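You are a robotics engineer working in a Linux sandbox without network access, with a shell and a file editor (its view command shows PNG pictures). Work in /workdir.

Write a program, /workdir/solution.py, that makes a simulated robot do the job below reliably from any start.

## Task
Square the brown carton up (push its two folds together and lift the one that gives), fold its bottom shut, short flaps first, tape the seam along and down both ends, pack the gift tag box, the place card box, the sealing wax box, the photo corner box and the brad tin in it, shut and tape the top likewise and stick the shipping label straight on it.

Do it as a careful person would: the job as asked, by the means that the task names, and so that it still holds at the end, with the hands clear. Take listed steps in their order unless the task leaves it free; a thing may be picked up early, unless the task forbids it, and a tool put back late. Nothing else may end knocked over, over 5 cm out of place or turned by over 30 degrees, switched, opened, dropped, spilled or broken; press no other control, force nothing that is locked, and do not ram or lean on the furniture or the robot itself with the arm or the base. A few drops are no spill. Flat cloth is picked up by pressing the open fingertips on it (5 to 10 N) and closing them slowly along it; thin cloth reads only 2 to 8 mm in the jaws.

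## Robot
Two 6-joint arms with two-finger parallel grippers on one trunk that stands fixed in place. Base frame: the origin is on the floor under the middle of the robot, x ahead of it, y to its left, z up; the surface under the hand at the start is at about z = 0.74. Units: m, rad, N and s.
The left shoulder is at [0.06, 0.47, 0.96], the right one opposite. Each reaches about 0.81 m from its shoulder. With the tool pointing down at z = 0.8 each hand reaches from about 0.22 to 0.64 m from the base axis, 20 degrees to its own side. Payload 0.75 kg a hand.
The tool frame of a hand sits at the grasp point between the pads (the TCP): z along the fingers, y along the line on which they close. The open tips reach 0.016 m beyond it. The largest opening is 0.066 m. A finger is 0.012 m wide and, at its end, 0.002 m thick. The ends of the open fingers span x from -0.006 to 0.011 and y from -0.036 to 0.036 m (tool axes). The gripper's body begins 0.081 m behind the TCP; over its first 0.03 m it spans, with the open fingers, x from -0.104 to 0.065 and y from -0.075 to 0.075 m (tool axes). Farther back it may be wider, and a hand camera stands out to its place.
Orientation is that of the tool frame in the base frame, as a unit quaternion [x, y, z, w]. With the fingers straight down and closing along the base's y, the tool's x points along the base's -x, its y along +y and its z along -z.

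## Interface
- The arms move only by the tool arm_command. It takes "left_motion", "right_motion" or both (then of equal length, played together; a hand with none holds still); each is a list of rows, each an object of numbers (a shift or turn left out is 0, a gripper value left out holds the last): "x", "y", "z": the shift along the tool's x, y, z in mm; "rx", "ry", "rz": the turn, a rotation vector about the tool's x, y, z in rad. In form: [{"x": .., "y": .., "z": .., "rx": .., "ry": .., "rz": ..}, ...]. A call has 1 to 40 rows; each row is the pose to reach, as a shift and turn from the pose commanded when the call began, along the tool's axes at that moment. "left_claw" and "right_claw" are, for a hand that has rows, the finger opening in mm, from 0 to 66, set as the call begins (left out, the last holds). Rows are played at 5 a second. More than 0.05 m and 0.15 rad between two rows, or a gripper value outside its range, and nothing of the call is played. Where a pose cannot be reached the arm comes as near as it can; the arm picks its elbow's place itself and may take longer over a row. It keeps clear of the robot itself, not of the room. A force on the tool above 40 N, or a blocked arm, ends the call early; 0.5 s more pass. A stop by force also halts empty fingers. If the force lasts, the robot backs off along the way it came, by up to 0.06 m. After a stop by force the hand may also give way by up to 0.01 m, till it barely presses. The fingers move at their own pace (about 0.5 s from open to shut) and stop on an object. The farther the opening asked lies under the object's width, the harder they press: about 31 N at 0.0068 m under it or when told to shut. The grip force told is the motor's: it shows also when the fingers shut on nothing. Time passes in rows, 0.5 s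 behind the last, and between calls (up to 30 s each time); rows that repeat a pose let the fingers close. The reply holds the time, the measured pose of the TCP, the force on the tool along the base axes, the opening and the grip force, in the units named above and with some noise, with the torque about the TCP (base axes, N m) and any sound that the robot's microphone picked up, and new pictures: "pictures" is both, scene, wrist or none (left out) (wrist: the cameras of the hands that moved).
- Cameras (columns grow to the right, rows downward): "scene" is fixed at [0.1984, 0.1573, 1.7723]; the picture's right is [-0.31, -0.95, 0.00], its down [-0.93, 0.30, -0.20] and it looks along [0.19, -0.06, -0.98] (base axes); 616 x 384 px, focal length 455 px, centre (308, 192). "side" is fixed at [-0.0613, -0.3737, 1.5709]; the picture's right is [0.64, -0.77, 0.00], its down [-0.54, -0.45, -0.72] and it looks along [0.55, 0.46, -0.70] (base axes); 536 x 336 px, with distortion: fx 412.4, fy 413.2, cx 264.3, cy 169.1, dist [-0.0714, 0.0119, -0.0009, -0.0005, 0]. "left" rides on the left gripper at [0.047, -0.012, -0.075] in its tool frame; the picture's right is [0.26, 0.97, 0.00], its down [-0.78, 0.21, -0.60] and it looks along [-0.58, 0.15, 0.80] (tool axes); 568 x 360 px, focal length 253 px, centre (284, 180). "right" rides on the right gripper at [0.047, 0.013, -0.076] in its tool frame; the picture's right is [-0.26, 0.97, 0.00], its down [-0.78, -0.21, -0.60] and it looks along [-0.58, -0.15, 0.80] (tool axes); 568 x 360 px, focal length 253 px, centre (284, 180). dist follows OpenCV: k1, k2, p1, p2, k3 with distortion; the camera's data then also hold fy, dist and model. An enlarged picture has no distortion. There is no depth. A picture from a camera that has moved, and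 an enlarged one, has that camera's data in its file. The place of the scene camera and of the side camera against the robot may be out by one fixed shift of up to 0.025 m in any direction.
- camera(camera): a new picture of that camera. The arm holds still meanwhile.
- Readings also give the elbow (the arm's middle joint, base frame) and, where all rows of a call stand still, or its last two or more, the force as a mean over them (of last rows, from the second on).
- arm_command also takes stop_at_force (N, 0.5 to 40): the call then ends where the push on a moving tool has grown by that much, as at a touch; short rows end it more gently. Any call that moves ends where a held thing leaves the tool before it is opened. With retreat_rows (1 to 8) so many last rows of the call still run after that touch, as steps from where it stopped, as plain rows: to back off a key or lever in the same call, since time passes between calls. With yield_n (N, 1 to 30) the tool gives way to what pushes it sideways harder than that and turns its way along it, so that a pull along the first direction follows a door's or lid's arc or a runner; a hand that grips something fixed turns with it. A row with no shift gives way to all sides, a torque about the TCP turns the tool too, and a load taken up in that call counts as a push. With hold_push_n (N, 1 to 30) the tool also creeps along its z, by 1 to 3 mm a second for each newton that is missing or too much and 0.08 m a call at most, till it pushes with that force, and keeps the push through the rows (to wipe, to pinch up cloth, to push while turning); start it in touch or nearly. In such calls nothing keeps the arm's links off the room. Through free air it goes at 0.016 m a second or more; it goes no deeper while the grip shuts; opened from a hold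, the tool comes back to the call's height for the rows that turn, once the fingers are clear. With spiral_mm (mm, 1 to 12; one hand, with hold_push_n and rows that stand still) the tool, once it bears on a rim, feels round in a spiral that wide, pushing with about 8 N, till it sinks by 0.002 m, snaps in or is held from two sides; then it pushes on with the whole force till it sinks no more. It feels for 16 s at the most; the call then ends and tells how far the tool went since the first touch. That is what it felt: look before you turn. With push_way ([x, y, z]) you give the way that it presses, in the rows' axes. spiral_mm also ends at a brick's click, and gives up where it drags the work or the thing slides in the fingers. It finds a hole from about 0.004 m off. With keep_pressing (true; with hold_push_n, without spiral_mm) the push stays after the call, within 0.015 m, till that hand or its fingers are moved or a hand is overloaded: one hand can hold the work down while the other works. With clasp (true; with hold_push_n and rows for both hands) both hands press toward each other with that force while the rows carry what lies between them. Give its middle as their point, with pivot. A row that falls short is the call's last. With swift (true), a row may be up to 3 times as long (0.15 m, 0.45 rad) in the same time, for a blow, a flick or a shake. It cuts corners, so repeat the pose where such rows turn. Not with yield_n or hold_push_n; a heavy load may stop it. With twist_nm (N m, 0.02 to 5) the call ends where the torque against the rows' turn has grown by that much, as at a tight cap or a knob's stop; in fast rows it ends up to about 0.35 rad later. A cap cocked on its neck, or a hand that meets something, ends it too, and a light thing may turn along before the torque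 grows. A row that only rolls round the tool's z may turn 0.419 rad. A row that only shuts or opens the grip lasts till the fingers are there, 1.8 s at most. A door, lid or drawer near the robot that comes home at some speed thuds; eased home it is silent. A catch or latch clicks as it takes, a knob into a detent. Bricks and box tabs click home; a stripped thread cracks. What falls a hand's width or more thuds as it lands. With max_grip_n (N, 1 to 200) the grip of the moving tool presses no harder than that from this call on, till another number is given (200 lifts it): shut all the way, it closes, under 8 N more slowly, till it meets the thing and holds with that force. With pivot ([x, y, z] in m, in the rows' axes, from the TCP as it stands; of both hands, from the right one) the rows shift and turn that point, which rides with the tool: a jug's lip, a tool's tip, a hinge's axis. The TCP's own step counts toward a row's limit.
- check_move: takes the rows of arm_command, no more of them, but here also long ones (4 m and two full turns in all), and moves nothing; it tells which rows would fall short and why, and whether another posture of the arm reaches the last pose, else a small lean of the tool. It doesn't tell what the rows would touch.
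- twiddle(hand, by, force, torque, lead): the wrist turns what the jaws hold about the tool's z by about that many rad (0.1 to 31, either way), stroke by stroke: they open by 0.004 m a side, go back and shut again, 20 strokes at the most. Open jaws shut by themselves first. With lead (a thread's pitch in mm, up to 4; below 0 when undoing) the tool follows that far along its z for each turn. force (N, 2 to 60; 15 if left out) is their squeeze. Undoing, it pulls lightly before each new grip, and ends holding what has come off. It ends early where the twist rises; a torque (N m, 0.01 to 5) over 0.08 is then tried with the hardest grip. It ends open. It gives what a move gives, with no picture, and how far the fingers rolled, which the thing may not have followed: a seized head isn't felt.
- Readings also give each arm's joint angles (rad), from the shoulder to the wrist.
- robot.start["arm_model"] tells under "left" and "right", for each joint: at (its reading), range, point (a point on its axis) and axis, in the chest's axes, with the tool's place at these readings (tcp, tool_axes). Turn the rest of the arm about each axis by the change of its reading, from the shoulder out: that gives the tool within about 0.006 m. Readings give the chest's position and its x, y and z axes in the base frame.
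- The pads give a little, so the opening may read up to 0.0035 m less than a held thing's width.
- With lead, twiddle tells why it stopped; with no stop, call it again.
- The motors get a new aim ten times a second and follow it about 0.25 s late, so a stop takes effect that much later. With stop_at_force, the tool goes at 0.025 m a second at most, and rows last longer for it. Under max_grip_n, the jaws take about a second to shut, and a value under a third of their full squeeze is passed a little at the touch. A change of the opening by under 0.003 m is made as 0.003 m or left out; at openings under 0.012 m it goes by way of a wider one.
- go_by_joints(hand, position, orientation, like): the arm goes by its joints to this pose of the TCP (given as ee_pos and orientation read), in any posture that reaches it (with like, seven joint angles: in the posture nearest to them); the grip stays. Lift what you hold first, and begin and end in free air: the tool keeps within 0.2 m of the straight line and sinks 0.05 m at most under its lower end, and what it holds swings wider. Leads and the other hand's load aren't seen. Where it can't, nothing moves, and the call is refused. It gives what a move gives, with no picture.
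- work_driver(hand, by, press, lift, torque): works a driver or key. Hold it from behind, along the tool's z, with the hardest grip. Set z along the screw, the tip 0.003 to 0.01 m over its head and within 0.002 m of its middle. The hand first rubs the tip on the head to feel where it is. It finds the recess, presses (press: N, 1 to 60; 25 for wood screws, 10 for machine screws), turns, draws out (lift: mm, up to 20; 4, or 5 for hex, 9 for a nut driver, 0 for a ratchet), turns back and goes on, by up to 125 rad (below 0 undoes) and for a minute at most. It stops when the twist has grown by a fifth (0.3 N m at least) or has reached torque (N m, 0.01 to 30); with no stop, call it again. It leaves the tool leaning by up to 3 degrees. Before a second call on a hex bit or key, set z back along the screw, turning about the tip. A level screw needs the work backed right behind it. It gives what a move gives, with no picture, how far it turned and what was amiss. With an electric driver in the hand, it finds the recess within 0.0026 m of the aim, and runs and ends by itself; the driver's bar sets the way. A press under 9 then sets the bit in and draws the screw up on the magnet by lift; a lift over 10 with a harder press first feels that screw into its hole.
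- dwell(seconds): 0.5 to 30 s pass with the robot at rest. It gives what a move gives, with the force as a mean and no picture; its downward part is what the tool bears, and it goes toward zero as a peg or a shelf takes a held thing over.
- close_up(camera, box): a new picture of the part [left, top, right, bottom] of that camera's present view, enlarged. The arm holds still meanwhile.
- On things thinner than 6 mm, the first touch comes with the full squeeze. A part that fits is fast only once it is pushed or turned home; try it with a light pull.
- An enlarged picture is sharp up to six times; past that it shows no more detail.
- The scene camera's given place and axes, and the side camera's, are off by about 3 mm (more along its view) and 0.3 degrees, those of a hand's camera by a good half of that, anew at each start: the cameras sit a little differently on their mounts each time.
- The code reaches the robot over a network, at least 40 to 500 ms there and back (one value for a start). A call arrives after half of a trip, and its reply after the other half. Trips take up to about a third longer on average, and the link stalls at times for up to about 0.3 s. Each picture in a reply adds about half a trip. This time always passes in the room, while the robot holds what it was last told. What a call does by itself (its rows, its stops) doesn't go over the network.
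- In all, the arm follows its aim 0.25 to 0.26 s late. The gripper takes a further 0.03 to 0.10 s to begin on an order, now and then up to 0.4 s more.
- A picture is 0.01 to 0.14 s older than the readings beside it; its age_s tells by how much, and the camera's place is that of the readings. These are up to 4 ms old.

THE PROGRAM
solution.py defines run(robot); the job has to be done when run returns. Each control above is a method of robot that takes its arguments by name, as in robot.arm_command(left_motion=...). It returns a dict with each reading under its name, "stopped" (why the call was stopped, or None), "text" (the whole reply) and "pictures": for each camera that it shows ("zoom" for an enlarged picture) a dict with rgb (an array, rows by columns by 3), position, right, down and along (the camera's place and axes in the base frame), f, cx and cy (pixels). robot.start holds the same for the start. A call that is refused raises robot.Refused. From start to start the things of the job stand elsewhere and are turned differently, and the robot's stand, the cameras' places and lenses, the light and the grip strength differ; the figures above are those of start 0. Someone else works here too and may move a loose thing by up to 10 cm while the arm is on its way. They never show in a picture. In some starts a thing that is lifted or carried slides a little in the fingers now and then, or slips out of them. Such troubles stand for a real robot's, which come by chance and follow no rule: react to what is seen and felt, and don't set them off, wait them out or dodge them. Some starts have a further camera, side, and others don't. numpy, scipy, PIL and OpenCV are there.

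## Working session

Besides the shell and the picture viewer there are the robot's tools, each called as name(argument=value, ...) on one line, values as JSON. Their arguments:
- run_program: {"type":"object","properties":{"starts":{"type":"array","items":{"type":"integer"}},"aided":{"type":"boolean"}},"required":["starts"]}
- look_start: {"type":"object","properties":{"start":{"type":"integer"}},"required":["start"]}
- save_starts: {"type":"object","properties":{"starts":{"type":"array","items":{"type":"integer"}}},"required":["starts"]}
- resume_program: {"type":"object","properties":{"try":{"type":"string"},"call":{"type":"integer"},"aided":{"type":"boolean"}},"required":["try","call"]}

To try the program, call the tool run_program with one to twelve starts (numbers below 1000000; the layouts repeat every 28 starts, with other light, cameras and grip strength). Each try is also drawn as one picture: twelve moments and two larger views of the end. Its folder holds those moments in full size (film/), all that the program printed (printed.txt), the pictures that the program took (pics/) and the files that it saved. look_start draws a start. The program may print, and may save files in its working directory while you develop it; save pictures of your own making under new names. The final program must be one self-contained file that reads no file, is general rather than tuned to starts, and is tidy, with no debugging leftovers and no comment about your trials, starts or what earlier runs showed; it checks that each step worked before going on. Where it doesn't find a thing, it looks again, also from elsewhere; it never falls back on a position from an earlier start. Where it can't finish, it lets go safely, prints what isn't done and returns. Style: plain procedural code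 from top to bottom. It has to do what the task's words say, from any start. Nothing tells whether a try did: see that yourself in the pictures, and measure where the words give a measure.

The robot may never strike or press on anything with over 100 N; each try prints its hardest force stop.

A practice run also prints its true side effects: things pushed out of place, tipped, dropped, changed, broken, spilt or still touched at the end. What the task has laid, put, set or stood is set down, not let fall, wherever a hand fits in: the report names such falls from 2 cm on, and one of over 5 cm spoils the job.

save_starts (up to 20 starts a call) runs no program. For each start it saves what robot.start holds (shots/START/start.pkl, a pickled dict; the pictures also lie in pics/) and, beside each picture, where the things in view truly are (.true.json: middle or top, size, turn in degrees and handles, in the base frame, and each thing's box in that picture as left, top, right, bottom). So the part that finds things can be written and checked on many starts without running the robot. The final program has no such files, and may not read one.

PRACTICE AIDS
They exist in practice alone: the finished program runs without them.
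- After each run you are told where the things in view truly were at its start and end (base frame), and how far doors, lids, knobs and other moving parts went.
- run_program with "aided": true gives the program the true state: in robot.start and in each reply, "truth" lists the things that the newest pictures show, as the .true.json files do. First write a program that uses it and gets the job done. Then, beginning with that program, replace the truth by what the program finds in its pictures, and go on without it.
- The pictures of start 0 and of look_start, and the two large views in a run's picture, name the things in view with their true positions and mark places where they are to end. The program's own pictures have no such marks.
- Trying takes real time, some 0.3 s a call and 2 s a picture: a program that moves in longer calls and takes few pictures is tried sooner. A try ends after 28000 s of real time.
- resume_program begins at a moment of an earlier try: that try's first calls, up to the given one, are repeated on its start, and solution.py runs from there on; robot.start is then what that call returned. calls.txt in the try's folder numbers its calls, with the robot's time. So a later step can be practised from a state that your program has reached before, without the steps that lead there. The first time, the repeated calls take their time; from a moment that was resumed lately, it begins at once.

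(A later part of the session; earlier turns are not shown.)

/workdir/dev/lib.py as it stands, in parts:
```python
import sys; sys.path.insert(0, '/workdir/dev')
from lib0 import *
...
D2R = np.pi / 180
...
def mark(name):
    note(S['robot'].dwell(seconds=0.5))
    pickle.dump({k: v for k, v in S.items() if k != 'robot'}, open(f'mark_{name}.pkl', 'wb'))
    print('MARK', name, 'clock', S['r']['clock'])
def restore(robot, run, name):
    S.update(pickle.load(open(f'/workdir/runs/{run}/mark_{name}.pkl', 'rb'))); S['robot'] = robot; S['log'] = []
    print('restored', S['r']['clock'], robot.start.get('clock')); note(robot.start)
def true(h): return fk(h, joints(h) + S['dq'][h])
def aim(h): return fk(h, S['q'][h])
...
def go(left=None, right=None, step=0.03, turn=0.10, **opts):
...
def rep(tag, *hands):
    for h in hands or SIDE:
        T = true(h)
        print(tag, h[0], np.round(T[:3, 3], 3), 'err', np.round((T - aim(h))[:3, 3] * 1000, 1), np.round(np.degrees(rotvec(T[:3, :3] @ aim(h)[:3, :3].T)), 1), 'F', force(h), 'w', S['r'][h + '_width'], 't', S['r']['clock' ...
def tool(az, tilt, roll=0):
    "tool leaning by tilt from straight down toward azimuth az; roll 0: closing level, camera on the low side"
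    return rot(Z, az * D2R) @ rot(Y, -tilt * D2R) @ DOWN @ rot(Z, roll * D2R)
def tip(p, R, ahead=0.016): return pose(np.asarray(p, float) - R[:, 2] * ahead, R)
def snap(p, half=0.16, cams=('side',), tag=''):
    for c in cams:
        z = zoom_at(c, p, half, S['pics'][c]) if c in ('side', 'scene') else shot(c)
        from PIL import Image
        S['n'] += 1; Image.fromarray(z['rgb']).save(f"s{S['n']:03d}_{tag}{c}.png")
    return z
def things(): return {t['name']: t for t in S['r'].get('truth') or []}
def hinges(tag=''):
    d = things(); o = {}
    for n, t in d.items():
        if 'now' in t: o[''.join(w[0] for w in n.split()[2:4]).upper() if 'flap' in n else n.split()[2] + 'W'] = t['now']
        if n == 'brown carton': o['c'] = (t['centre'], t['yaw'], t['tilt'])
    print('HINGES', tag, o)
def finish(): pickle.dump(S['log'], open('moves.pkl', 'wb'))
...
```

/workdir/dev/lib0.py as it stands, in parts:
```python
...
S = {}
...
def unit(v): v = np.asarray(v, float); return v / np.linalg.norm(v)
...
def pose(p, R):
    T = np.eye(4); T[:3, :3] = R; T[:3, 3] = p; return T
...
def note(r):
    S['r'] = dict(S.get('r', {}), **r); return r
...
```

View /workdir/runs/015_start5/film.png

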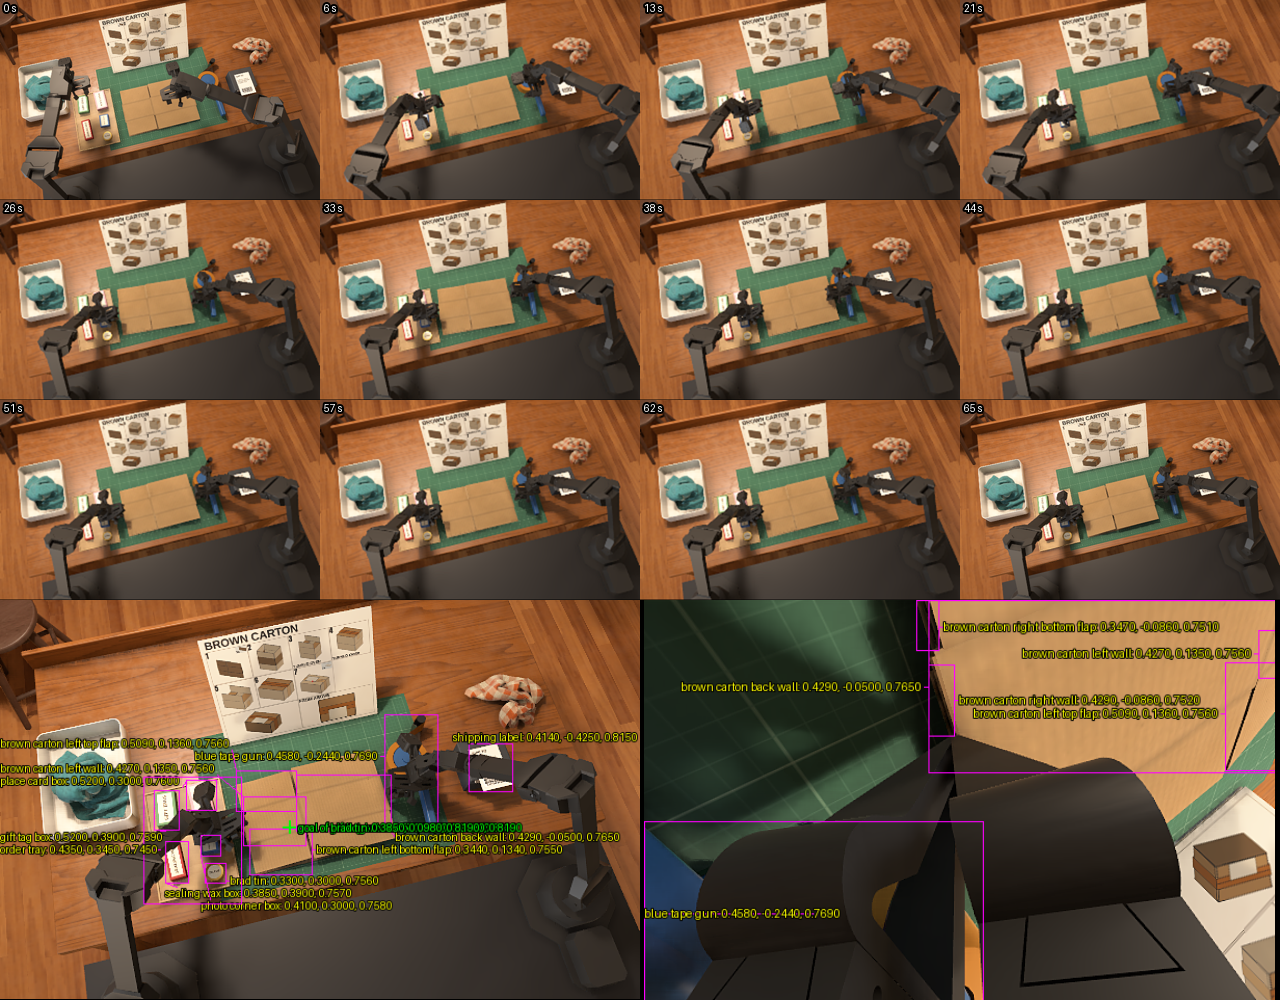

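```bash
cd /workdir; cat dev/mont.py; ls runs/015_start5; python3 dev/mont.py tmp/m.png 3 0.9 runs/015_start5/s0*.png
```

```text
import sys,glob
from PIL import Image, ImageDraw
# usage: mont out cols scale files...
out,cols,sc=sys.argv[1],int(sys.argv[2]),float(sys.argv[3]); fs=sys.argv[4:]
ims=[Image.open(f).convert('RGB') for f in fs]
w=int(max(i.width for i in ims)*sc); h=int(max(i.height for i in ims)*sc)
M=Image.new('RGB',(w*cols,h*((len(ims)+cols-1)//cols)))
for j,(im,f) in enumerate(zip(ims,fs)):
    im=im.resize((int(im.width*sc),int(im.height*sc)),Image.LANCZOS); d=ImageDraw.Draw(im); t=f.split('/')[-1][:-4]
    d.rectangle([0,0,6*len(t)+2,11],fill='black'); d.text((1,0),t,fill='yellow')
    M.paste(im,((j%cols)*w,(j//cols)*h))
M.save(out)
calls.txt
film
film.png
mark_down.pkl
moves.pkl
pics
printed.txt
s001_side.png
s002_right.png
s003_side.png
s004_side.png
s005_right.png
s006_side.png
s007_side.png
s008_right.png
s009_side.png
solution.py
```

View /workdir/tmp/m.png

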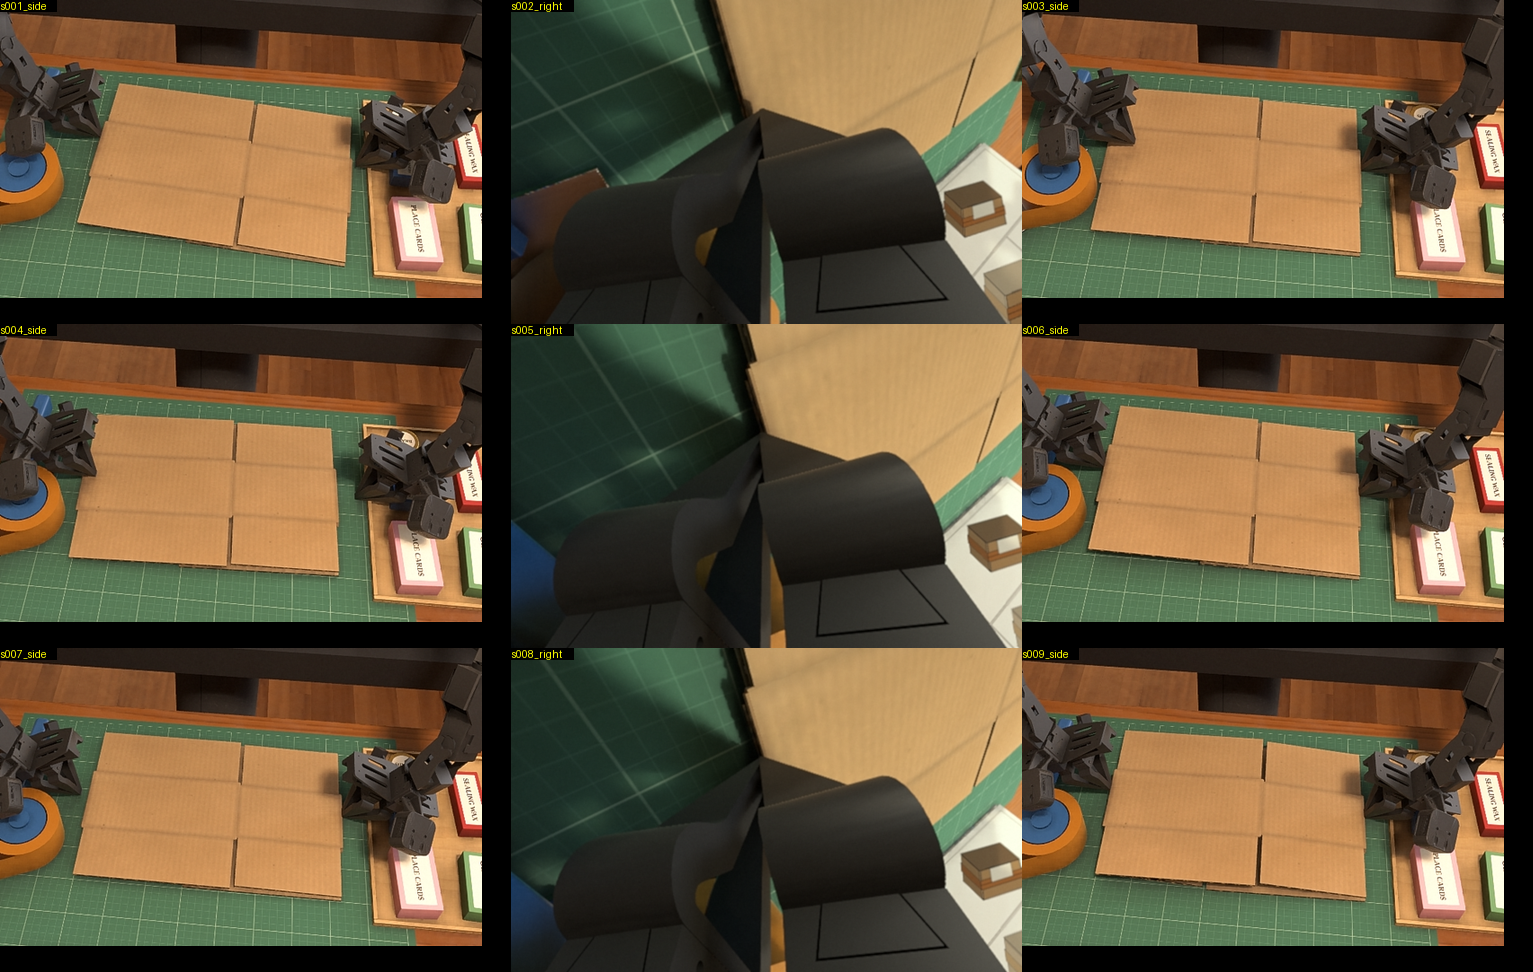

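```bash
cd /workdir
grep dwell runs/015_start5/calls.txt
cat > solution.py <<'E'
import sys; sys.path.insert(0, '/workdir/dev')
from lib import *
def run(robot):
    restore(robot, '015_start5', 'down')
    c = [0.43, 0.05, 0.82]
    RL = tool(-90, 32, -90); RR = tool(90, 32, 90)
    snap(c, 0.2)
    cy = things()['brown carton']['centre']; y0 = cy[1] - 0.09; x = cy[0] - 0.035
    zl, zr = 0.741, 0.748
    go(left=tip([x, 0.21 + y0, 0.75], RL), right=tip([x, -0.18 + y0, 0.765], RR), step=0.008)
    go(left=tip([x, 0.21 + y0, zl], RL), right=tip([x, -0.18 + y0, zr], RR), step=0.005)
    go(left=tip([x, 0.2 + y0, zl], RL), right=tip([x, -0.172 + y0, zr], RR), step=0.005); rep(f'touch {zr}')
    d = 0.015
    r = go(left=tip([x - 0.008, 0.2 + y0 - d, zl], RL), right=tip([x - 0.008, -0.172 + y0 + d, zr], RR), step=0.005); rep('push')
    r = go(right=tip([x - 0.008, -0.172 + y0 + d + 0.004, zr + 0.025], RR), step=0.003); rep('lift')
    snap(c, 0.2); hinges()
    def C(a, r=0.15): return np.array([x, -0.02 + y0 - r * np.cos(a * D2R), 0.7435 + r * np.sin(a * D2R)])
    go(left=tip([x, 0.204 + y0, zl], RL), right=tip(C(10) - 0.008 * Y, RR), step=0.005); snap(c, 0.2); hinges('rel')
    go(right=tip(C(10) - 0.008 * Y - 0.012 * Z, RR), step=0.005)
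    go(left=tip([x, 0.2 + y0, zl], RL), right=[tip(C(a) - 0.012 * Z + 0.003 * Y, RR) for a in range(10, 46, 5)], step=0.01); rep('45'); snap(c, 0.2); hinges('45')
    go(right=tip(C(45) - 0.012 * Z - 0.04 * Y, RR)); snap(c, 0.2); hinges('rel45')
    RL = tool(-90, 50, -90)
    go(left=tip([x, 0.202 + y0, 0.744], RL), right=[tip(C(a) - 0.012 * Z - 0.003 * Y, RR) for a in range(35, 91, 5)], step=0.01); rep('90'); snap(c, 0.2); hinges('90')
    go(right=tip(C(90) - 0.012 * Z - 0.08 * Y, RR)); snap(c, 0.2); hinges('rel90')
    note(robot.dwell(seconds=5)); snap(c, 0.2); hinges('rel90 later')
    mark('sq')
    finish()
E
```

```text
5 11.2 s dwell
13 29.0 s dwell
```

resume_program(try="015_start5", call=13, aided=true)

```text
start 5: the program ran to its end; ended at 65 s after 21 calls; force stops 0; side effects: order photo corners is still touched; picture: runs/016_start5/film.png
truly, at the start (base frame, m): brown carton middle [0.43, 0.09, 0.742], turned -90.0 degrees; gift tag box middle [0.52, 0.39, 0.759], turned -93.0 degrees; brown carton inside top [0.388, 0.09, 0.818], turned -90.0 degrees; place card box middle [0.52, 0.3, 0.76], turned -87.0 degrees; sealing wax box middle [0.385, 0.39, 0.757], turned -87.0 degrees; photo corner box middle [0.41, 0.3, 0.758], turned -93.0 degrees; brad tin middle [0.33, 0.3, 0.756], turned -90.0 degrees; shipping label middle [0.414, -0.425, 0.815], turned -90.0 degrees; brown carton back bottom flap middle [0.344, -0.06, 0.751], turned to 0.0 degrees (shut 90.0, open 0.0); brown carton back wall middle [0.43, -0.06, 0.751], turned to 178.0 degrees (shut 90.0, open 0.0); order tray middle [0.435, 0.345, 0.745], turned -90.0 degrees; brown carton front bottom flap middle [0.344, 0.09, 0.742], turned to 0.0 degrees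 (shut 90.0, open 0.0); brown carton back top flap middle [0.517, -0.06, 0.751], turned to 0.0 degrees (shut 90.0, open 0.0); brown carton left bottom flap middle [0.348, 0.125, 0.748], turned to 0.0 degrees (shut 90.0, open 0.0); brown carton left wall middle [0.43, 0.125, 0.748], turned to 2.0 degrees (shut 90.0, open 0.0); blue tape gun middle [0.446, -0.265, 0.769], turned 0.0 degrees
truly, at the end (base frame, m): brown carton middle [0.426, 0.109, 0.742], turned -90.0 degrees; gift tag box middle [0.52, 0.39, 0.759], turned -93.0 degrees; brown carton inside top [0.384, 0.109, 0.818], turned -90.0 degrees; place card box middle [0.52, 0.3, 0.76], turned -87.0 degrees; sealing wax box middle [0.385, 0.39, 0.757], turned -87.0 degrees; photo corner box middle [0.411, 0.3, 0.758], turned -91.0 degrees; brad tin middle [0.33, 0.3, 0.756], turned -90.0 degrees; shipping label middle [0.414, -0.425, 0.815], turned -90.0 degrees; brown carton left wall middle [0.426, 0.144, 0.748], turned to 2.0 degrees (shut 90.0, open 0.0); brown carton left bottom flap middle [0.344, 0.145, 0.748], turned to 0.0 degrees (shut 90.0, open 0.0); order tray middle [0.435, 0.345, 0.745], turned -90.0 degrees; brown carton left top flap middle [0.509, 0.143, 0.748], turned to -0.0 degrees (shut 90.0, open 0.0); brown carton front bottom flap middle [0.34, 0.11, 0.742], turned to 0.3 degrees (shut 90.0, open 0.0); brown carton back wall middle [0.425, -0.041, 0.751], turned to 178.0 degrees (shut 90.0, open 0.0); brown carton front top flap middle [0.512, 0.108, 0.742], turned to 0.4 degrees (shut 90.0, open 0.0); brown carton back bottom flap middle [0.338, -0.04, 0.751], turned to 0.0 degrees (shut 90.0, open 0.0)
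truly, parts that move: brown carton back bottom flap turns from 90 (shut) to 0 (open) degrees: 0 at the start, 0 to 0 on the way, 0 at the end; brown carton back wall turns from 90 (shut) to 0 (open) degrees: 178 at the start, 171 to 178 on the way, 178 at the end; brown carton front bottom flap turns from 90 (shut) to 0 (open) degrees: 0 at the start, 0 to 0.3 on the way, 0.3 at the end; brown carton back top flap turns from 90 (shut) to 0 (open) degrees: 0 at the start, 0 to 0 on the way, 0 at the end; brown carton left bottom flap turns from 90 (shut) to 0 (open) degrees: 0 at the start, 0 to 0 on the way, 0 at the end; brown carton left wall turns from 90 (shut) to 0 (open) degrees: 2 at the start, 2 to 9 on the way, 2 at the end; brown carton left top flap turns from 90 (shut) to 0 (open) degrees: 0 at the start, 0 to 0 on the way, -0 at the end; brown carton front top flap turns from 90 (shut) to 0 (open) degrees: 0 at the start, 0 to 0.4 on the way, 0.4 at the end
restored 29.0 29.0
touch 0.748 l [0.404 0.23  0.755] err [2.3 0.9 0.2] [ 0.1 -0.3  0.2] F [-8.   7.   4.1] w 0.0 t 34.0
touch 0.748 r [ 0.407 -0.16   0.764] err [ 5.1 -0.5  2.4] [-0.2 -0.4 -0.5] F [-6.  -7.   7.4] w 0.0 t 34.0
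push l [0.405 0.229 0.753] err [10.9 14.4 -1.5] [ 0.8 -0.4  1.8] F [ 9.7 14.3  4. ] w 0.0 t 35.6
push r [ 0.409 -0.16   0.763] err [ 14.8 -15.1   1.1] [-0.5 -0.8 -1.3] F [ -3.4 -21.3  12.7] w 0.0 t 35.6
lift l [0.404 0.229 0.753] err [10.3 14.1 -1.1] [ 0.8 -0.9  0.9] F [ 8.1 15.6  5. ] w 0.0 t 38.3
lift r [ 0.406 -0.157  0.781] err [ 11.9 -16.4  -5.2] [-1.2 -0.3 -1.4] F [  1.6 -17.9  -7.5] w 0.0 t 38.3
HINGES  {'c': ([0.426, 0.111, 0.742], -91.0, 0), 'leftW': 9.0, 'LB': 0.0, 'backW': 171.0, 'RT': -0.0, 'LT': 0.0, 'FB': 0.2}
HINGES rel {'c': ([0.424, 0.115, 0.743], -90.0, 1), 'leftW': 2.0, 'LB': 0.0, 'backW': 178.0, 'LT': -0.0, 'FB': 0.3, 'BB': 0.0}
45 l [0.403 0.229 0.755] err [ 1.2 -0.7  0.1] [-0.1 -0.3 -0.5] F [-5.7  3.5  3.8] w 0.0 t 46.6
45 r [ 0.402 -0.109  0.851] err [0.3 1.2 0.1] [-0.3 -0.3  0.1] F [-0.4 -0.9 -7.3] w 0.0 t 46.6
HINGES 45 {'c': ([0.427, 0.111, 0.743], -90.0, 0), 'leftW': 2.0, 'LB': 0.0, 'backW': 178.0, 'LT': -0.0, 'FB': 0.3, 'BB': 0.0, 'FT': 0.4}
HINGES rel45 {'c': ([0.427, 0.111, 0.743], -90.0, 0), 'leftW': 2.0, 'LB': 0.0, 'LT': -0.0, 'FB': 0.3, 'backW': 178.0, 'FT': 0.4}
90 l [0.407 0.233 0.763] err [ 5.3 -2.6  8.8] [-0.7 -0.9  0.4] F [ 1.3 -1.4 15.2] w 0.0 t 54.8
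90 r [ 0.402 -0.01   0.894] err [ 0.2  0.4 -1.3] [-0.4 -0.  -0.2] F [-10.9 -10.3  -1.1] w 0.0 t 54.8
HINGES 90 {'c': ([0.426, 0.109, 0.742], -90.0, 0), 'leftW': 2.0, 'LB': 0.0, 'LT': -0.0, 'FB': 0.3, 'backW': 178.0, 'FT': 0.4, 'BB': 0.0}
HINGES rel90 {'c': ([0.426, 0.109, 0.742], -90.0, 0), 'leftW': 2.0, 'LB': 0.0, 'LT': -0.0, 'FB': 0.3, 'backW': 178.0, 'FT': 0.4, 'BB': 0.0}
HINGES rel90 later {'c': ([0.426, 0.109, 0.742], -90.0, 0), 'leftW': 2.0, 'LB': 0.0, 'LT': -0.0, 'FB': 0.3, 'backW': 178.0, 'FT': 0.4, 'BB': 0.0}
MARK sq clock 64.7
```

```bash
cd /workdir; d=$(ls -d runs/* | tail -1); cut -c1-200 $d/printed.txt | head -12; python3 dev/mont.py tmp/m.png 4 0.7 $d/s0*.png
```

```text
restored 29.0 29.0
touch 0.748 l [0.404 0.23  0.755] err [2.3 0.9 0.2] [ 0.1 -0.3  0.2] F [-8.   7.   4.1] w 0.0 t 34.0
touch 0.748 r [ 0.407 -0.16   0.764] err [ 5.1 -0.5  2.4] [-0.2 -0.4 -0.5] F [-6.  -7.   7.4] w 0.0 t 34.0
push l [0.405 0.229 0.753] err [10.9 14.4 -1.5] [ 0.8 -0.4  1.8] F [ 9.7 14.3  4. ] w 0.0 t 35.6
push r [ 0.409 -0.16   0.763] err [ 14.8 -15.1   1.1] [-0.5 -0.8 -1.3] F [ -3.4 -21.3  12.7] w 0.0 t 35.6
lift l [0.404 0.229 0.753] err [10.3 14.1 -1.1] [ 0.8 -0.9  0.9] F [ 8.1 15.6  5. ] w 0.0 t 38.3
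lift r [ 0.406 -0.157  0.781] err [ 11.9 -16.4  -5.2] [-1.2 -0.3 -1.4] F [  1.6 -17.9  -7.5] w 0.0 t 38.3
HINGES  {'c': ([0.426, 0.111, 0.742], -91.0, 0), 'leftW': 9.0, 'LB': 0.0, 'backW': 171.0, 'RT': -0.0, 'LT': 0.0, 'FB': 0.2}
HINGES rel {'c': ([0.424, 0.115, 0.743], -90.0, 1), 'leftW': 2.0, 'LB': 0.0, 'backW': 178.0, 'LT': -0.0, 'FB': 0.3, 'BB': 0.0}
45 l [0.403 0.229 0.755] err [ 1.2 -0.7  0.1] [-0.1 -0.3 -0.5] F [-5.7  3.5  3.8] w 0.0 t 46.6
45 r [ 0.402 -0.109  0.851] err [0.3 1.2 0.1] [-0.3 -0.3  0.1] F [-0.4 -0.9 -7.3] w 0.0 t 46.6
HINGES 45 {'c': ([0.427, 0.111, 0.743], -90.0, 0), 'leftW': 2.0, 'LB': 0.0, 'backW': 178.0, 'LT': -0.0, 'FB': 0.3, 'BB': 0.0, 'FT': 0.4}
```

View /workdir/tmp/m.png

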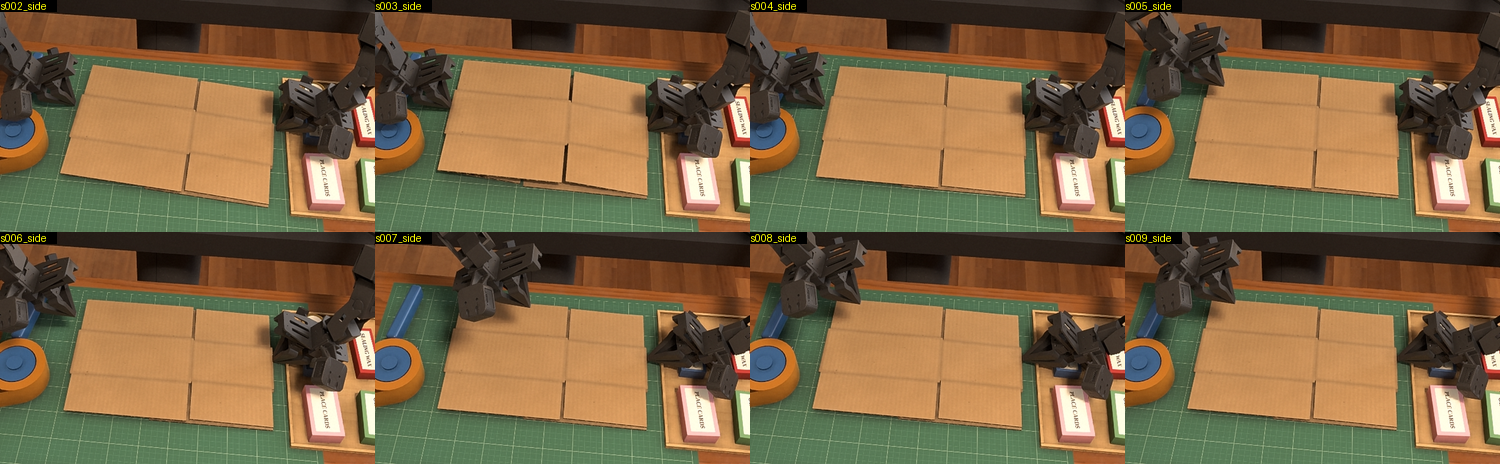

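```bash
cd /workdir; cat > solution.py <<'E'
import sys; sys.path.insert(0, '/workdir/dev')
from lib import *
def run(robot):
    restore(robot, '015_start5', 'down')
    c = [0.43, 0.05, 0.82]
    RL = tool(-90, 32, -90); RR = tool(90, 32, 90)
    snap(c, 0.2)
    cy = things()['brown carton']['centre']; y0 = cy[1] - 0.09; x = cy[0] - 0.035
    zl, zr = 0.741, 0.748
    go(left=tip([x, 0.21 + y0, 0.75], RL), right=tip([x, -0.18 + y0, 0.765], RR), step=0.008)
    go(left=tip([x, 0.21 + y0, zl], RL), right=tip([x, -0.18 + y0, zr], RR), step=0.005)
    go(left=tip([x, 0.2 + y0, zl], RL), right=tip([x, -0.172 + y0, zr], RR), step=0.005)
    d = 0.015
    r = go(left=tip([x - 0.008, 0.2 + y0 - d, zl], RL), right=tip([x - 0.008, -0.172 + y0 + d, zr], RR), step=0.005)
    def C(a, r=0.15): return np.array([x, -0.02 + y0 - r * np.cos(a * D2R), 0.7435 + r * np.sin(a * D2R)])
    A = np.array([x, 0.2 + y0, zl])
    def both(a):
        d = np.interp(a, [2, 15, 30, 120], [0.015, 0.012, 0.005, 0.004]); u = unit(A - C(a))
        return tip(A - d * Y - 0.5 * d * X, RL), tip(C(a) - 0.002 * Y + d * Y - 0.5 * d * X - np.interp(a, [20, 60], [0, 0.006]) * Z, RR)
    def arc(a0, a1):
        w = [both(a) for a in np.arange(a0, a1 + 0.1, 2.5)]
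        go(left=[v[0] for v in w], right=[v[1] for v in w], step=0.01); snap(c, 0.2); hinges(str(a1))
    arc(5, 30); arc(32.5, 60); rep('60'); mark('60'); arc(62.5, 90); rep('90')
    go(right=tip(C(90) - 0.012 * Z - 0.09 * Y - 0.03 * Z, RR), step=0.005); snap(c, 0.2); hinges('rel90')
    note(robot.dwell(seconds=5)); snap(c, 0.2); hinges('rel90 later')
    mark('sq')
    finish()
E
```

```text
(no output)
```

resume_program(try="015_start5", call=13, aided=true)

```text
start 5: the program ran to its end; ended at 61 s after 17 calls; force stops 0; side effects: order carton right is still touched; order carton back is still touched; picture: runs/017_start5/film.png
truly, at the start (base frame, m): brown carton middle [0.43, 0.09, 0.742], turned -90.0 degrees; gift tag box middle [0.52, 0.39, 0.759], turned -93.0 degrees; brown carton inside top [0.388, 0.09, 0.818], turned -90.0 degrees; place card box middle [0.52, 0.3, 0.76], turned -87.0 degrees; sealing wax box middle [0.385, 0.39, 0.757], turned -87.0 degrees; photo corner box middle [0.41, 0.3, 0.758], turned -93.0 degrees; brad tin middle [0.33, 0.3, 0.756], turned -90.0 degrees; shipping label middle [0.414, -0.425, 0.815], turned -90.0 degrees; brown carton back bottom flap middle [0.344, -0.06, 0.751], turned to 0.0 degrees (shut 90.0, open 0.0); brown carton back wall middle [0.43, -0.06, 0.751], turned to 178.0 degrees (shut 90.0, open 0.0); order tray middle [0.435, 0.345, 0.745], turned -90.0 degrees; brown carton front bottom flap middle [0.344, 0.09, 0.742], turned to 0.0 degrees (shut 90.0, open 0.0); brown carton back top flap middle [0.517, -0.06, 0.751], turned to 0.0 degrees (shut 90.0, open 0.0); brown carton left bottom flap middle [0.348, 0.125, 0.748], turned to 0.0 degrees (shut 90.0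, open 0.0); brown carton left wall middle [0.43, 0.125, 0.748], turned to 2.0 degrees (shut 90.0, open 0.0); blue tape gun middle [0.446, -0.265, 0.769], turned 0.0 degrees
truly, at the end (base frame, m): brown carton middle [0.436, 0.051, 0.742], turned -90.0 degrees; gift tag box middle [0.52, 0.39, 0.759], turned -93.0 degrees; brown carton inside top [0.394, 0.051, 0.818], turned -90.0 degrees; place card box middle [0.52, 0.3, 0.76], turned -87.0 degrees; sealing wax box middle [0.385, 0.39, 0.757], turned -87.0 degrees; photo corner box middle [0.41, 0.3, 0.758], turned -93.0 degrees; brad tin middle [0.33, 0.3, 0.756], turned -90.0 degrees; shipping label middle [0.414, -0.425, 0.815], turned -90.0 degrees; brown carton right wall middle [0.435, -0.069, 0.818], turned to 83.9 degrees (shut 90.0, open 0.0); brown carton left wall middle [0.437, 0.155, 0.818], turned to 83.9 degrees (shut 90.0, open 0.0); brown carton right bottom flap middle [0.352, -0.068, 0.818], turned to -0.0 degrees (shut 90.0, open 0.0); brown carton left bottom flap middle [0.354, 0.155, 0.818], turned to 0.0 degrees (shut 90.0, open 0.0); order tray middle [0.435, 0.345, 0.745], turned -90.0 degrees; brown carton back wall middle [0.436, 0.035, 0.895], turned to 96.1 degrees (shut 90.0, open 0.0); brown carton back bottom flap middle [0.349, 0.036, 0.895], turned to 0.0 degrees (shut 90.0, open 0.0); brown carton right top flap middle [0.517, -0.07, 0.818], turned to -0.0 degrees (shut 90.0, open 0.0)
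truly, parts that move: brown carton back bottom flap turns from 90 (shut) to 0 (open) degrees: 0 at the start, 0 to 0 on the way, 0 at the end; brown carton back wall turns from 90 (shut) to 0 (open) degrees: 178 at the start, 67.5 to 178 on the way, 96.1 at the end; brown carton front bottom flap turns from 90 (shut) to 0 (open) degrees: 0 at the start, 0 to 0.1 on the way, 0.1 at the end; brown carton back top flap turns from 90 (shut) to 0 (open) degrees: 0 at the start, 0 to 0 on the way, 0 at the end; brown carton left bottom flap turns from 90 (shut) to 0 (open) degrees: 0 at the start, 0 to 0 on the way, 0 at the end; brown carton left wall turns from 90 (shut) to 0 (open) degrees: 2 at the start, 2 to 112.5 on the way, 83.9 at the end; brown carton right wall turns from 90 (shut) to 0 (open) degrees: 2 at the start, 2 to 112.5 on the way, 83.9 at the end; brown carton right bottom flap turns from 90 (shut) to 0 (open) degrees: -0 at the start, -0 to -0 on the way, -0 at the end
restored 29.0 29.0
HINGES 30 {'c': ([0.433, 0.11, 0.742], -93.0, 0), 'leftW': 28.8, 'rightW': 28.8, 'LB': 0.0, 'RB': -0.0, 'backW': 151.2, 'RT': -0.0, 'FB': 0.1}
HINGES 60 {'c': ([0.432, 0.109, 0.742], -93.0, 0), 'leftW': 62.0, 'LB': 0.0, 'rightW': 62.0, 'RB': -0.0, 'backW': 118.0, 'RT': -0.0, 'LT': 0.0}
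60 l [0.402 0.23  0.753] err [ 2.6  5.4 -1.2] [ 0.4 -0.3 -0.1] F [-7.8  8.6  4.9] w 0.0 t 42.3
60 r [ 0.407 -0.083  0.888] err [ 7.7 -3.5  7.3] [ 0.3 -0.8 -0.7] F [ -8.2 -13.9   8. ] w 0.0 t 42.3
MARK 60 clock 44.0
HINGES 90 {'c': ([0.429, 0.057, 0.746], -94.0, 2), 'leftW': 112.5, 'rightW': 112.5, 'LB': 0.0, 'RB': -0.0, 'backW': 67.5, 'RT': -0.0, 'LT': 0.0}
90 l [0.406 0.235 0.753] err [ 5.7 10.3 -1.7] [ 0.4 -0.2  0.6] F [-4.3 14.   6.4] w 0.0 t 47.2
90 r [ 0.409 -0.012  0.902] err [ 8.9 -7.3  0.7] [-0.6 -0.4 -0.9] F [ -8.9 -15.9   1. ] w 0.0 t 47.2
HINGES rel90 {'c': ([0.434, 0.05, 0.742], -91.0, 0), 'rightW': 85.1, 'leftW': 85.1, 'RB': -0.0, 'LB': 0.0, 'backW': 94.9, 'BB': 0.0, 'RT': -0.0}
HINGES rel90 later {'c': ([0.435, 0.051, 0.742], -90.0, 0), 'rightW': 84.1, 'leftW': 84.1, 'RB': -0.0, 'LB': 0.0, 'backW': 95.9, 'BB': 0.0, 'RT': -0.0}
MARK sq clock 60.6
```

```bash
cd /workdir; d=$(ls -d runs/* | tail -1); python3 dev/mont.py tmp/m.png 3 0.8 $d/s0*.png
```

```text
(no output)
```

View /workdir/tmp/m.png

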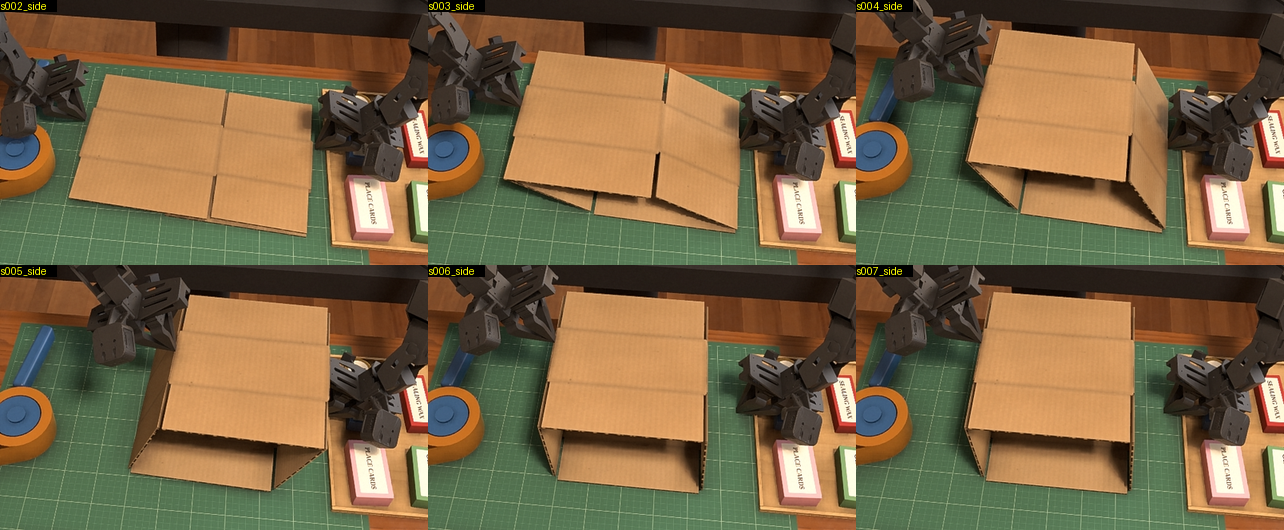

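```bash
cd /workdir; grep dwell runs/017_start5/calls.txt; cat > solution.py <<'E'
import sys; sys.path.insert(0, '/workdir/dev')
from lib import *
def run(robot):
    restore(robot, '017_start5', 'sq')
    c = [0.43, 0.05, 0.82]
    RR = tool(90, 32, 90)
    T = aim('right')
    for k in range(1, 5):
        go(right=pose(T[:3, 3] - 0.025 * k * Y, RR), step=0.005); snap(c, 0.2); hinges(k)
    note(robot.dwell(seconds=20)); snap(c, 0.2); hinges('later')
    finish()
E
```

```text
5 11.2 s dwell
13 29.0 s dwell
23 44.0 s dwell
28 58.8 s dwell
30 60.6 s dwell
```

resume_program(try="017_start5", call=30, aided=true)

```text
start 5: the program ran to its end; ended at 91 s after 10 calls; force stops 0; side effects: none; picture: runs/018_start5/film.png
truly, at the start (base frame, m): brown carton middle [0.43, 0.09, 0.742], turned -90.0 degrees; gift tag box middle [0.52, 0.39, 0.759], turned -93.0 degrees; brown carton inside top [0.388, 0.09, 0.818], turned -90.0 degrees; place card box middle [0.52, 0.3, 0.76], turned -87.0 degrees; sealing wax box middle [0.385, 0.39, 0.757], turned -87.0 degrees; photo corner box middle [0.41, 0.3, 0.758], turned -93.0 degrees; brad tin middle [0.33, 0.3, 0.756], turned -90.0 degrees; shipping label middle [0.414, -0.425, 0.815], turned -90.0 degrees; brown carton back bottom flap middle [0.344, -0.06, 0.751], turned to 0.0 degrees (shut 90.0, open 0.0); brown carton back wall middle [0.43, -0.06, 0.751], turned to 178.0 degrees (shut 90.0, open 0.0); order tray middle [0.435, 0.345, 0.745], turned -90.0 degrees; brown carton front bottom flap middle [0.344, 0.09, 0.742], turned to 0.0 degrees (shut 90.0, open 0.0); brown carton back top flap middle [0.517, -0.06, 0.751], turned to 0.0 degrees (shut 90.0, open 0.0); brown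 carton left bottom flap middle [0.348, 0.125, 0.748], turned to 0.0 degrees (shut 90.0, open 0.0); brown carton left wall middle [0.43, 0.125, 0.748], turned to 2.0 degrees (shut 90.0, open 0.0); blue tape gun middle [0.446, -0.265, 0.769], turned 0.0 degrees
truly, at the end (base frame, m): brown carton middle [0.441, 0.078, 0.742], turned -92.0 degrees; gift tag box middle [0.52, 0.39, 0.759], turned -93.0 degrees; brown carton inside top [0.399, 0.079, 0.818], turned -92.0 degrees; place card box middle [0.52, 0.3, 0.76], turned -87.0 degrees; sealing wax box middle [0.385, 0.39, 0.757], turned -87.0 degrees; photo corner box middle [0.41, 0.3, 0.758], turned -93.0 degrees; brad tin middle [0.33, 0.3, 0.756], turned -90.0 degrees; shipping label middle [0.414, -0.425, 0.815], turned -90.0 degrees; brown carton left wall middle [0.443, 0.144, 0.804], turned to 52.6 degrees (shut 90.0, open 0.0); brown carton left bottom flap middle [0.361, 0.146, 0.804], turned to 0.0 degrees (shut 90.0, open 0.0); order tray middle [0.435, 0.345, 0.745], turned -90.0 degrees; blue tape gun middle [0.453, -0.243, 0.769], turned -10.0 degrees; brown carton right wall middle [0.437, -0.079, 0.802], turned to 52.6 degrees (shut 90.0, open 0.0); brown carton right bottom flap middle [0.355, -0.077, 0.802], turned to -0.0 degrees (shut 90.0, open 0.0); brown carton left top flap middle [0.525, 0.142, 0.804], turned to 0.0 degrees (shut 90.0, open 0.0); brown carton front bottom flap middle [0.355, 0.08, 0.742], turned to 0.6 degrees (shut 90.0, open 0.0)
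truly, parts that move: brown carton back bottom flap turns from 90 (shut) to 0 (open) degrees: 0 at the start, 0 to 0 on the way, 0 at the end; brown carton back wall turns from 90 (shut) to 0 (open) degrees: 178 at the start, 67.5 to 178 on the way, 127.4 at the end; brown carton front bottom flap turns from 90 (shut) to 0 (open) degrees: 0 at the start, 0 to 0.6 on the way, 0.6 at the end; brown carton back top flap turns from 90 (shut) to 0 (open) degrees: 0 at the start, 0 to 0 on the way, 0 at the end; brown carton left bottom flap turns from 90 (shut) to 0 (open) degrees: 0 at the start, 0 to 0 on the way, 0 at the end; brown carton left wall turns from 90 (shut) to 0 (open) degrees: 2 at the start, 2 to 112.5 on the way, 52.6 at the end; brown carton right wall turns from 90 (shut) to 0 (open) degrees: 2 at the start, 2 to 112.5 on the way, 52.6 at the end; brown carton right bottom flap turns from 90 (shut) to 0 (open) degrees: -0 at the start, -0 to -0 on the way, -0 at the end
restored 60.6 60.6
HINGES 1 {'c': ([0.441, 0.075, 0.742], -91.0, 0), 'rightW': 59.5, 'leftW': 59.5, 'LB': 0.0, 'RB': -0.0, 'backW': 120.5, 'BB': 0.0, 'RT': -0.0}
HINGES 2 {'c': ([0.441, 0.078, 0.742], -92.0, 0), 'rightW': 52.6, 'leftW': 52.6, 'LB': 0.0, 'RB': -0.0, 'backW': 127.4, 'RT': -0.0, 'BB': 0.0}
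HINGES 3 {'c': ([0.441, 0.078, 0.742], -92.0, 0), 'leftW': 52.6, 'LB': 0.0, 'rightW': 52.6, 'RB': -0.0, 'LT': 0.0, 'FB': 0.6}
HINGES 4 {'c': ([0.441, 0.078, 0.742], -92.0, 0), 'leftW': 52.6, 'LB': 0.0, 'rightW': 52.6, 'RB': -0.0, 'LT': 0.0, 'FB': 0.6}
HINGES later {'c': ([0.441, 0.078, 0.742], -92.0, 0), 'leftW': 52.6, 'LB': 0.0, 'rightW': 52.6, 'RB': -0.0, 'LT': 0.0, 'FB': 0.6}
```

```bash
cd /workdir; cat > solution.py <<'E'
import sys; sys.path.insert(0, '/workdir/dev')
from lib import *
def run(robot):
    restore(robot, '017_start5', '60')
    c = [0.43, 0.05, 0.82]
    RL = tool(-90, 32, -90); RR = tool(90, 32, 90)
    x = 0.40; y0 = 0.02
    def C(a, r=0.15, t=0): return np.array([x, -0.02 + y0 - r * np.cos(a * D2R) - t * np.sin(a * D2R), 0.7435 + r * np.sin(a * D2R) - t * np.cos(a * D2R)])
    def look(tag):
        snap(c, 0.2); d = things(); print(tag, d['brown carton']['centre'], [t['now'] for n, t in d.items() if n.endswith('left wall') or n.endswith('right wall')][:1]); return d
    go(left=tip([x, 0.225, 0.742], RL), right=[tip(C(a, 0.147, 0.003), RR) for a in (65, 70, 75, 80)], step=0.01); look('80')
    go(left=[tip([x, 0.235, 0.80], RL), tip([x, 0.4, 0.95], RL)]); d = look('left away')
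    for top in (100, 115, 130, 145, 160):
        y0 = d['brown carton']['centre'][1] - 0.09
        go(right=[tip(C(a, 0.135, 0.005), RR) for a in range(80, top + 1, 5)], step=0.01); d = look(f'at {top}')
        y0 = d['brown carton']['centre'][1] - 0.09
        go(right=[tip(C(a, 0.135, 0.005), RR) for a in range(top, 45 if top < 140 else 70, -5)], step=0.01); d = look(f'rel {top}')
    finish()
E
```

```text
(no output)
```

resume_program(try="017_start5", call=23, aided=true)

```text
start 5: the program crashed; ended at 72 s after 12 calls; force stops 0; side effects: none; picture: runs/019_start5/film.png
truly, at the start (base frame, m): brown carton middle [0.43, 0.09, 0.742], turned -90.0 degrees; gift tag box middle [0.52, 0.39, 0.759], turned -93.0 degrees; brown carton inside top [0.388, 0.09, 0.818], turned -90.0 degrees; place card box middle [0.52, 0.3, 0.76], turned -87.0 degrees; sealing wax box middle [0.385, 0.39, 0.757], turned -87.0 degrees; photo corner box middle [0.41, 0.3, 0.758], turned -93.0 degrees; brad tin middle [0.33, 0.3, 0.756], turned -90.0 degrees; shipping label middle [0.414, -0.425, 0.815], turned -90.0 degrees; brown carton back bottom flap middle [0.344, -0.06, 0.751], turned to 0.0 degrees (shut 90.0, open 0.0); brown carton back wall middle [0.43, -0.06, 0.751], turned to 178.0 degrees (shut 90.0, open 0.0); order tray middle [0.435, 0.345, 0.745], turned -90.0 degrees; brown carton front bottom flap middle [0.344, 0.09, 0.742], turned to 0.0 degrees (shut 90.0, open 0.0); brown carton back top flap middle [0.517, -0.06, 0.751], turned to 0.0 degrees (shut 90.0, open 0.0); brown carton left bottom flap middle [0.348, 0.125, 0.748], turned to 0.0 degrees (shut 90.0, open 0.0); brown carton left wall middle [0.43, 0.125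, 0.748], turned to 2.0 degrees (shut 90.0, open 0.0); blue tape gun middle [0.446, -0.265, 0.769], turned 0.0 degrees
truly, at the end (base frame, m): brown carton middle [0.417, 0.184, 0.76], turned -102.0 degrees; gift tag box middle [0.52, 0.39, 0.759], turned -93.0 degrees; brown carton inside top [0.373, 0.18, 0.836], turned -102.0 degrees; place card box middle [0.52, 0.301, 0.76], turned -86.0 degrees; sealing wax box middle [0.385, 0.39, 0.757], turned -87.0 degrees; photo corner box middle [0.41, 0.3, 0.758], turned -93.0 degrees; brad tin middle [0.33, 0.3, 0.756], turned -90.0 degrees; shipping label middle [0.414, -0.425, 0.815], turned -90.0 degrees; brown carton back wall middle [0.387, 0.041, 0.802], turned to 155.8 degrees (shut 90.0, open 0.0); brown carton back top flap middle [0.472, 0.023, 0.802], turned to 0.0 degrees (shut 90.0, open 0.0); brown carton right top flap middle [0.461, -0.011, 0.761], turned to 0.2 degrees (shut 90.0, open 0.0); brown carton back bottom flap middle [0.303, 0.059, 0.802], turned to 0.0 degrees (shut 90.0, open 0.0); brown carton right bottom flap middle [0.299, 0.023, 0.761], turned to 0.2 degrees (shut 90.0, open 0.0); brown carton front top flap middle [0.502, 0.166, 0.761], turned to 0.9 degrees (shut 90.0, open 0.0); order tray middle [0.435, 0.345, 0.745], turned -90.0 degrees; blue tape gun middle [0.453, -0.243, 0.769], turned -10.0 degrees
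truly, parts that move: brown carton back bottom flap turns from 90 (shut) to 0 (open) degrees: 0 at the start, 0 to 0 on the way, 0 at the end; brown carton back wall turns from 90 (shut) to 0 (open) degrees: 178 at the start, 100.6 to 178 on the way, 155.8 at the end; brown carton front bottom flap turns from 90 (shut) to 0 (open) degrees: 0 at the start, 0 to 1 on the way, 1 at the end; brown carton back top flap turns from 90 (shut) to 0 (open) degrees: 0 at the start, 0 to 0 on the way, 0 at the end; brown carton left bottom flap turns from 90 (shut) to 0 (open) degrees: 0 at the start, 0 to 0 on the way, 0 at the end; brown carton left wall turns from 90 (shut) to 0 (open) degrees: 2 at the start, 2 to 79.4 on the way, 24.2 at the end; brown carton right wall turns from 90 (shut) to 0 (open) degrees: 2 at the start, 2 to 79.4 on the way, 24.2 at the end; brown carton right bottom flap turns from 90 (shut) to 0 (open) degrees: -0 at the start, -0 to 0.2 on the way, 0.2 at the end
restored 44.0 44.0
80 [0.429, 0.113, 0.744] [79.4]
left away [0.417, 0.184, 0.76] [24.2]
at 100 [0.417, 0.184, 0.76] [24.2]
rel 100 [0.417, 0.184, 0.76] [24.2]
at 115 [0.417, 0.184, 0.76] [24.2]
rel 115 [0.417, 0.184, 0.76] [24.2]
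Traceback (most recent call last):
  File "solution.py", line 15, in run
    go(right=[tip(C(a, 0.135, 0.005), RR) for a in range(80, top + 1, 5)], step=0.01); d = look(f'at {top}')
    ~~^^^^^^^^^^^^^^^^^^^^^^^^^^^^^^^^^^^^^^^^^^^^^^^^^^^^^^^^^^^^^^^^^^^^^^^^^^^^^^^
  File "/workdir/dev/lib.py", line 69, in go
    for j in range(k): qs[h].append(solve(h, between(w[i], w[i + 1], (j + 1) / k), qs[h][-1]))
                                    ~~~~~^^^^^^^^^^^^^^^^^^^^^^^^^^^^^^^^^^^^^^^^^^^^^^^^^^^^
  File "/workdir/dev/lib.py", line 29, in solve
    if q is None: raise ValueError(f'out of reach {h} {T[:3,3]} {T[:3,2]}')
                  ^^^^^^^^^^^^^^^^^^^^^^^^^^^^^^^^^^^^^^^^^^^^^^^^^^^^^^^^^
ValueError: out of reach right [0.4    0.1338 0.8735] [ 0.      0.5299 -0.848 ]
```

```bash
cd /workdir; d=$(ls -d runs/* | tail -1); python3 dev/mont.py tmp/m.png 4 0.6 $d/s0*.png
```

```text
(no output)
```

View /workdir/tmp/m.png

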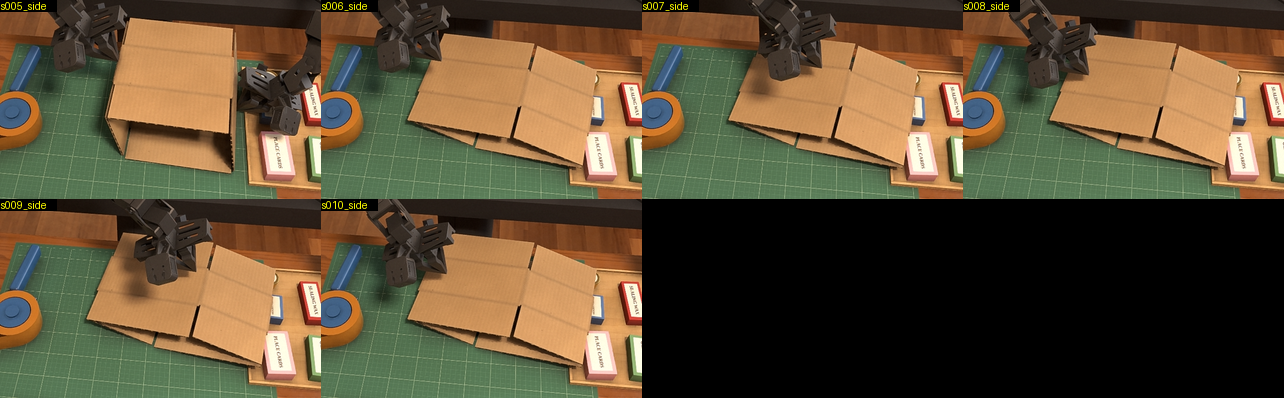

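```bash
cd /workdir
cat > solution.py <<'E'
import sys; sys.path.insert(0, '/workdir/dev')
from lib import *
def run(robot):
    restore(robot, '017_start5', '60')
    c = [0.43, 0.05, 0.82]
    RL = tool(-90, 32, -90); RR = tool(90, 32, 90)
    x = 0.415
    def yB(a): return np.interp(a, [60, 85], [0.0, -0.05])
    def C(a, dz=0.006): return np.array([x, yB(a) - 0.15 * np.cos(a * D2R), 0.7435 + 0.15 * np.sin(a * D2R) - dz])
    def look(tag):
        snap(c, 0.2); d = things(); print(tag, d['brown carton']['centre'], d['brown carton']['yaw'], [t['now'] for n, t in d.items() if n.endswith('left wall') or n.endswith('right wall')][:1], np.round((true('right') - aim('right'))[:3, 3] * 1000), S['r']['clock']); return d
    aa = range(65, 96, 5)
    go(left=[tip([x - 0.01, yB(a) + 0.218, 0.742], tool(-90, np.interp(a, [60, 85], [32, 48]), -90)) for a in aa], right=[tip(C(a), RR) for a in aa], step=0.01); look('95')
    go(left=[tip([x, 0.2, 0.76], tool(-90, 45, -90)), tip([x, 0.4, 0.9], RL)], step=0.02); d = look('left away')
    mark('95')
    a0 = 100
    for top in (120, 135, 150, 165):
        go(right=[tip(C(a, np.interp(a, [100, 130], [0.006, 0])), tool(90, np.interp(a, [100, 150], [32, 45]), 90)) for a in range(a0, top + 1, 5)], step=0.01); d = look(f'at {top}')
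        a0 = top + 5
        if top < 150: continue
        go(right=[tip(C(a, 0), tool(90, np.interp(a, [100, 150], [32, 45]), 90)) for a in range(top, 95, -5)] + [tip(C(95, -0.03), RR)], step=0.01); d = look(f'rel {top}')
        break
    mark('sq')
    finish()
E
```

```text
(no output)
```

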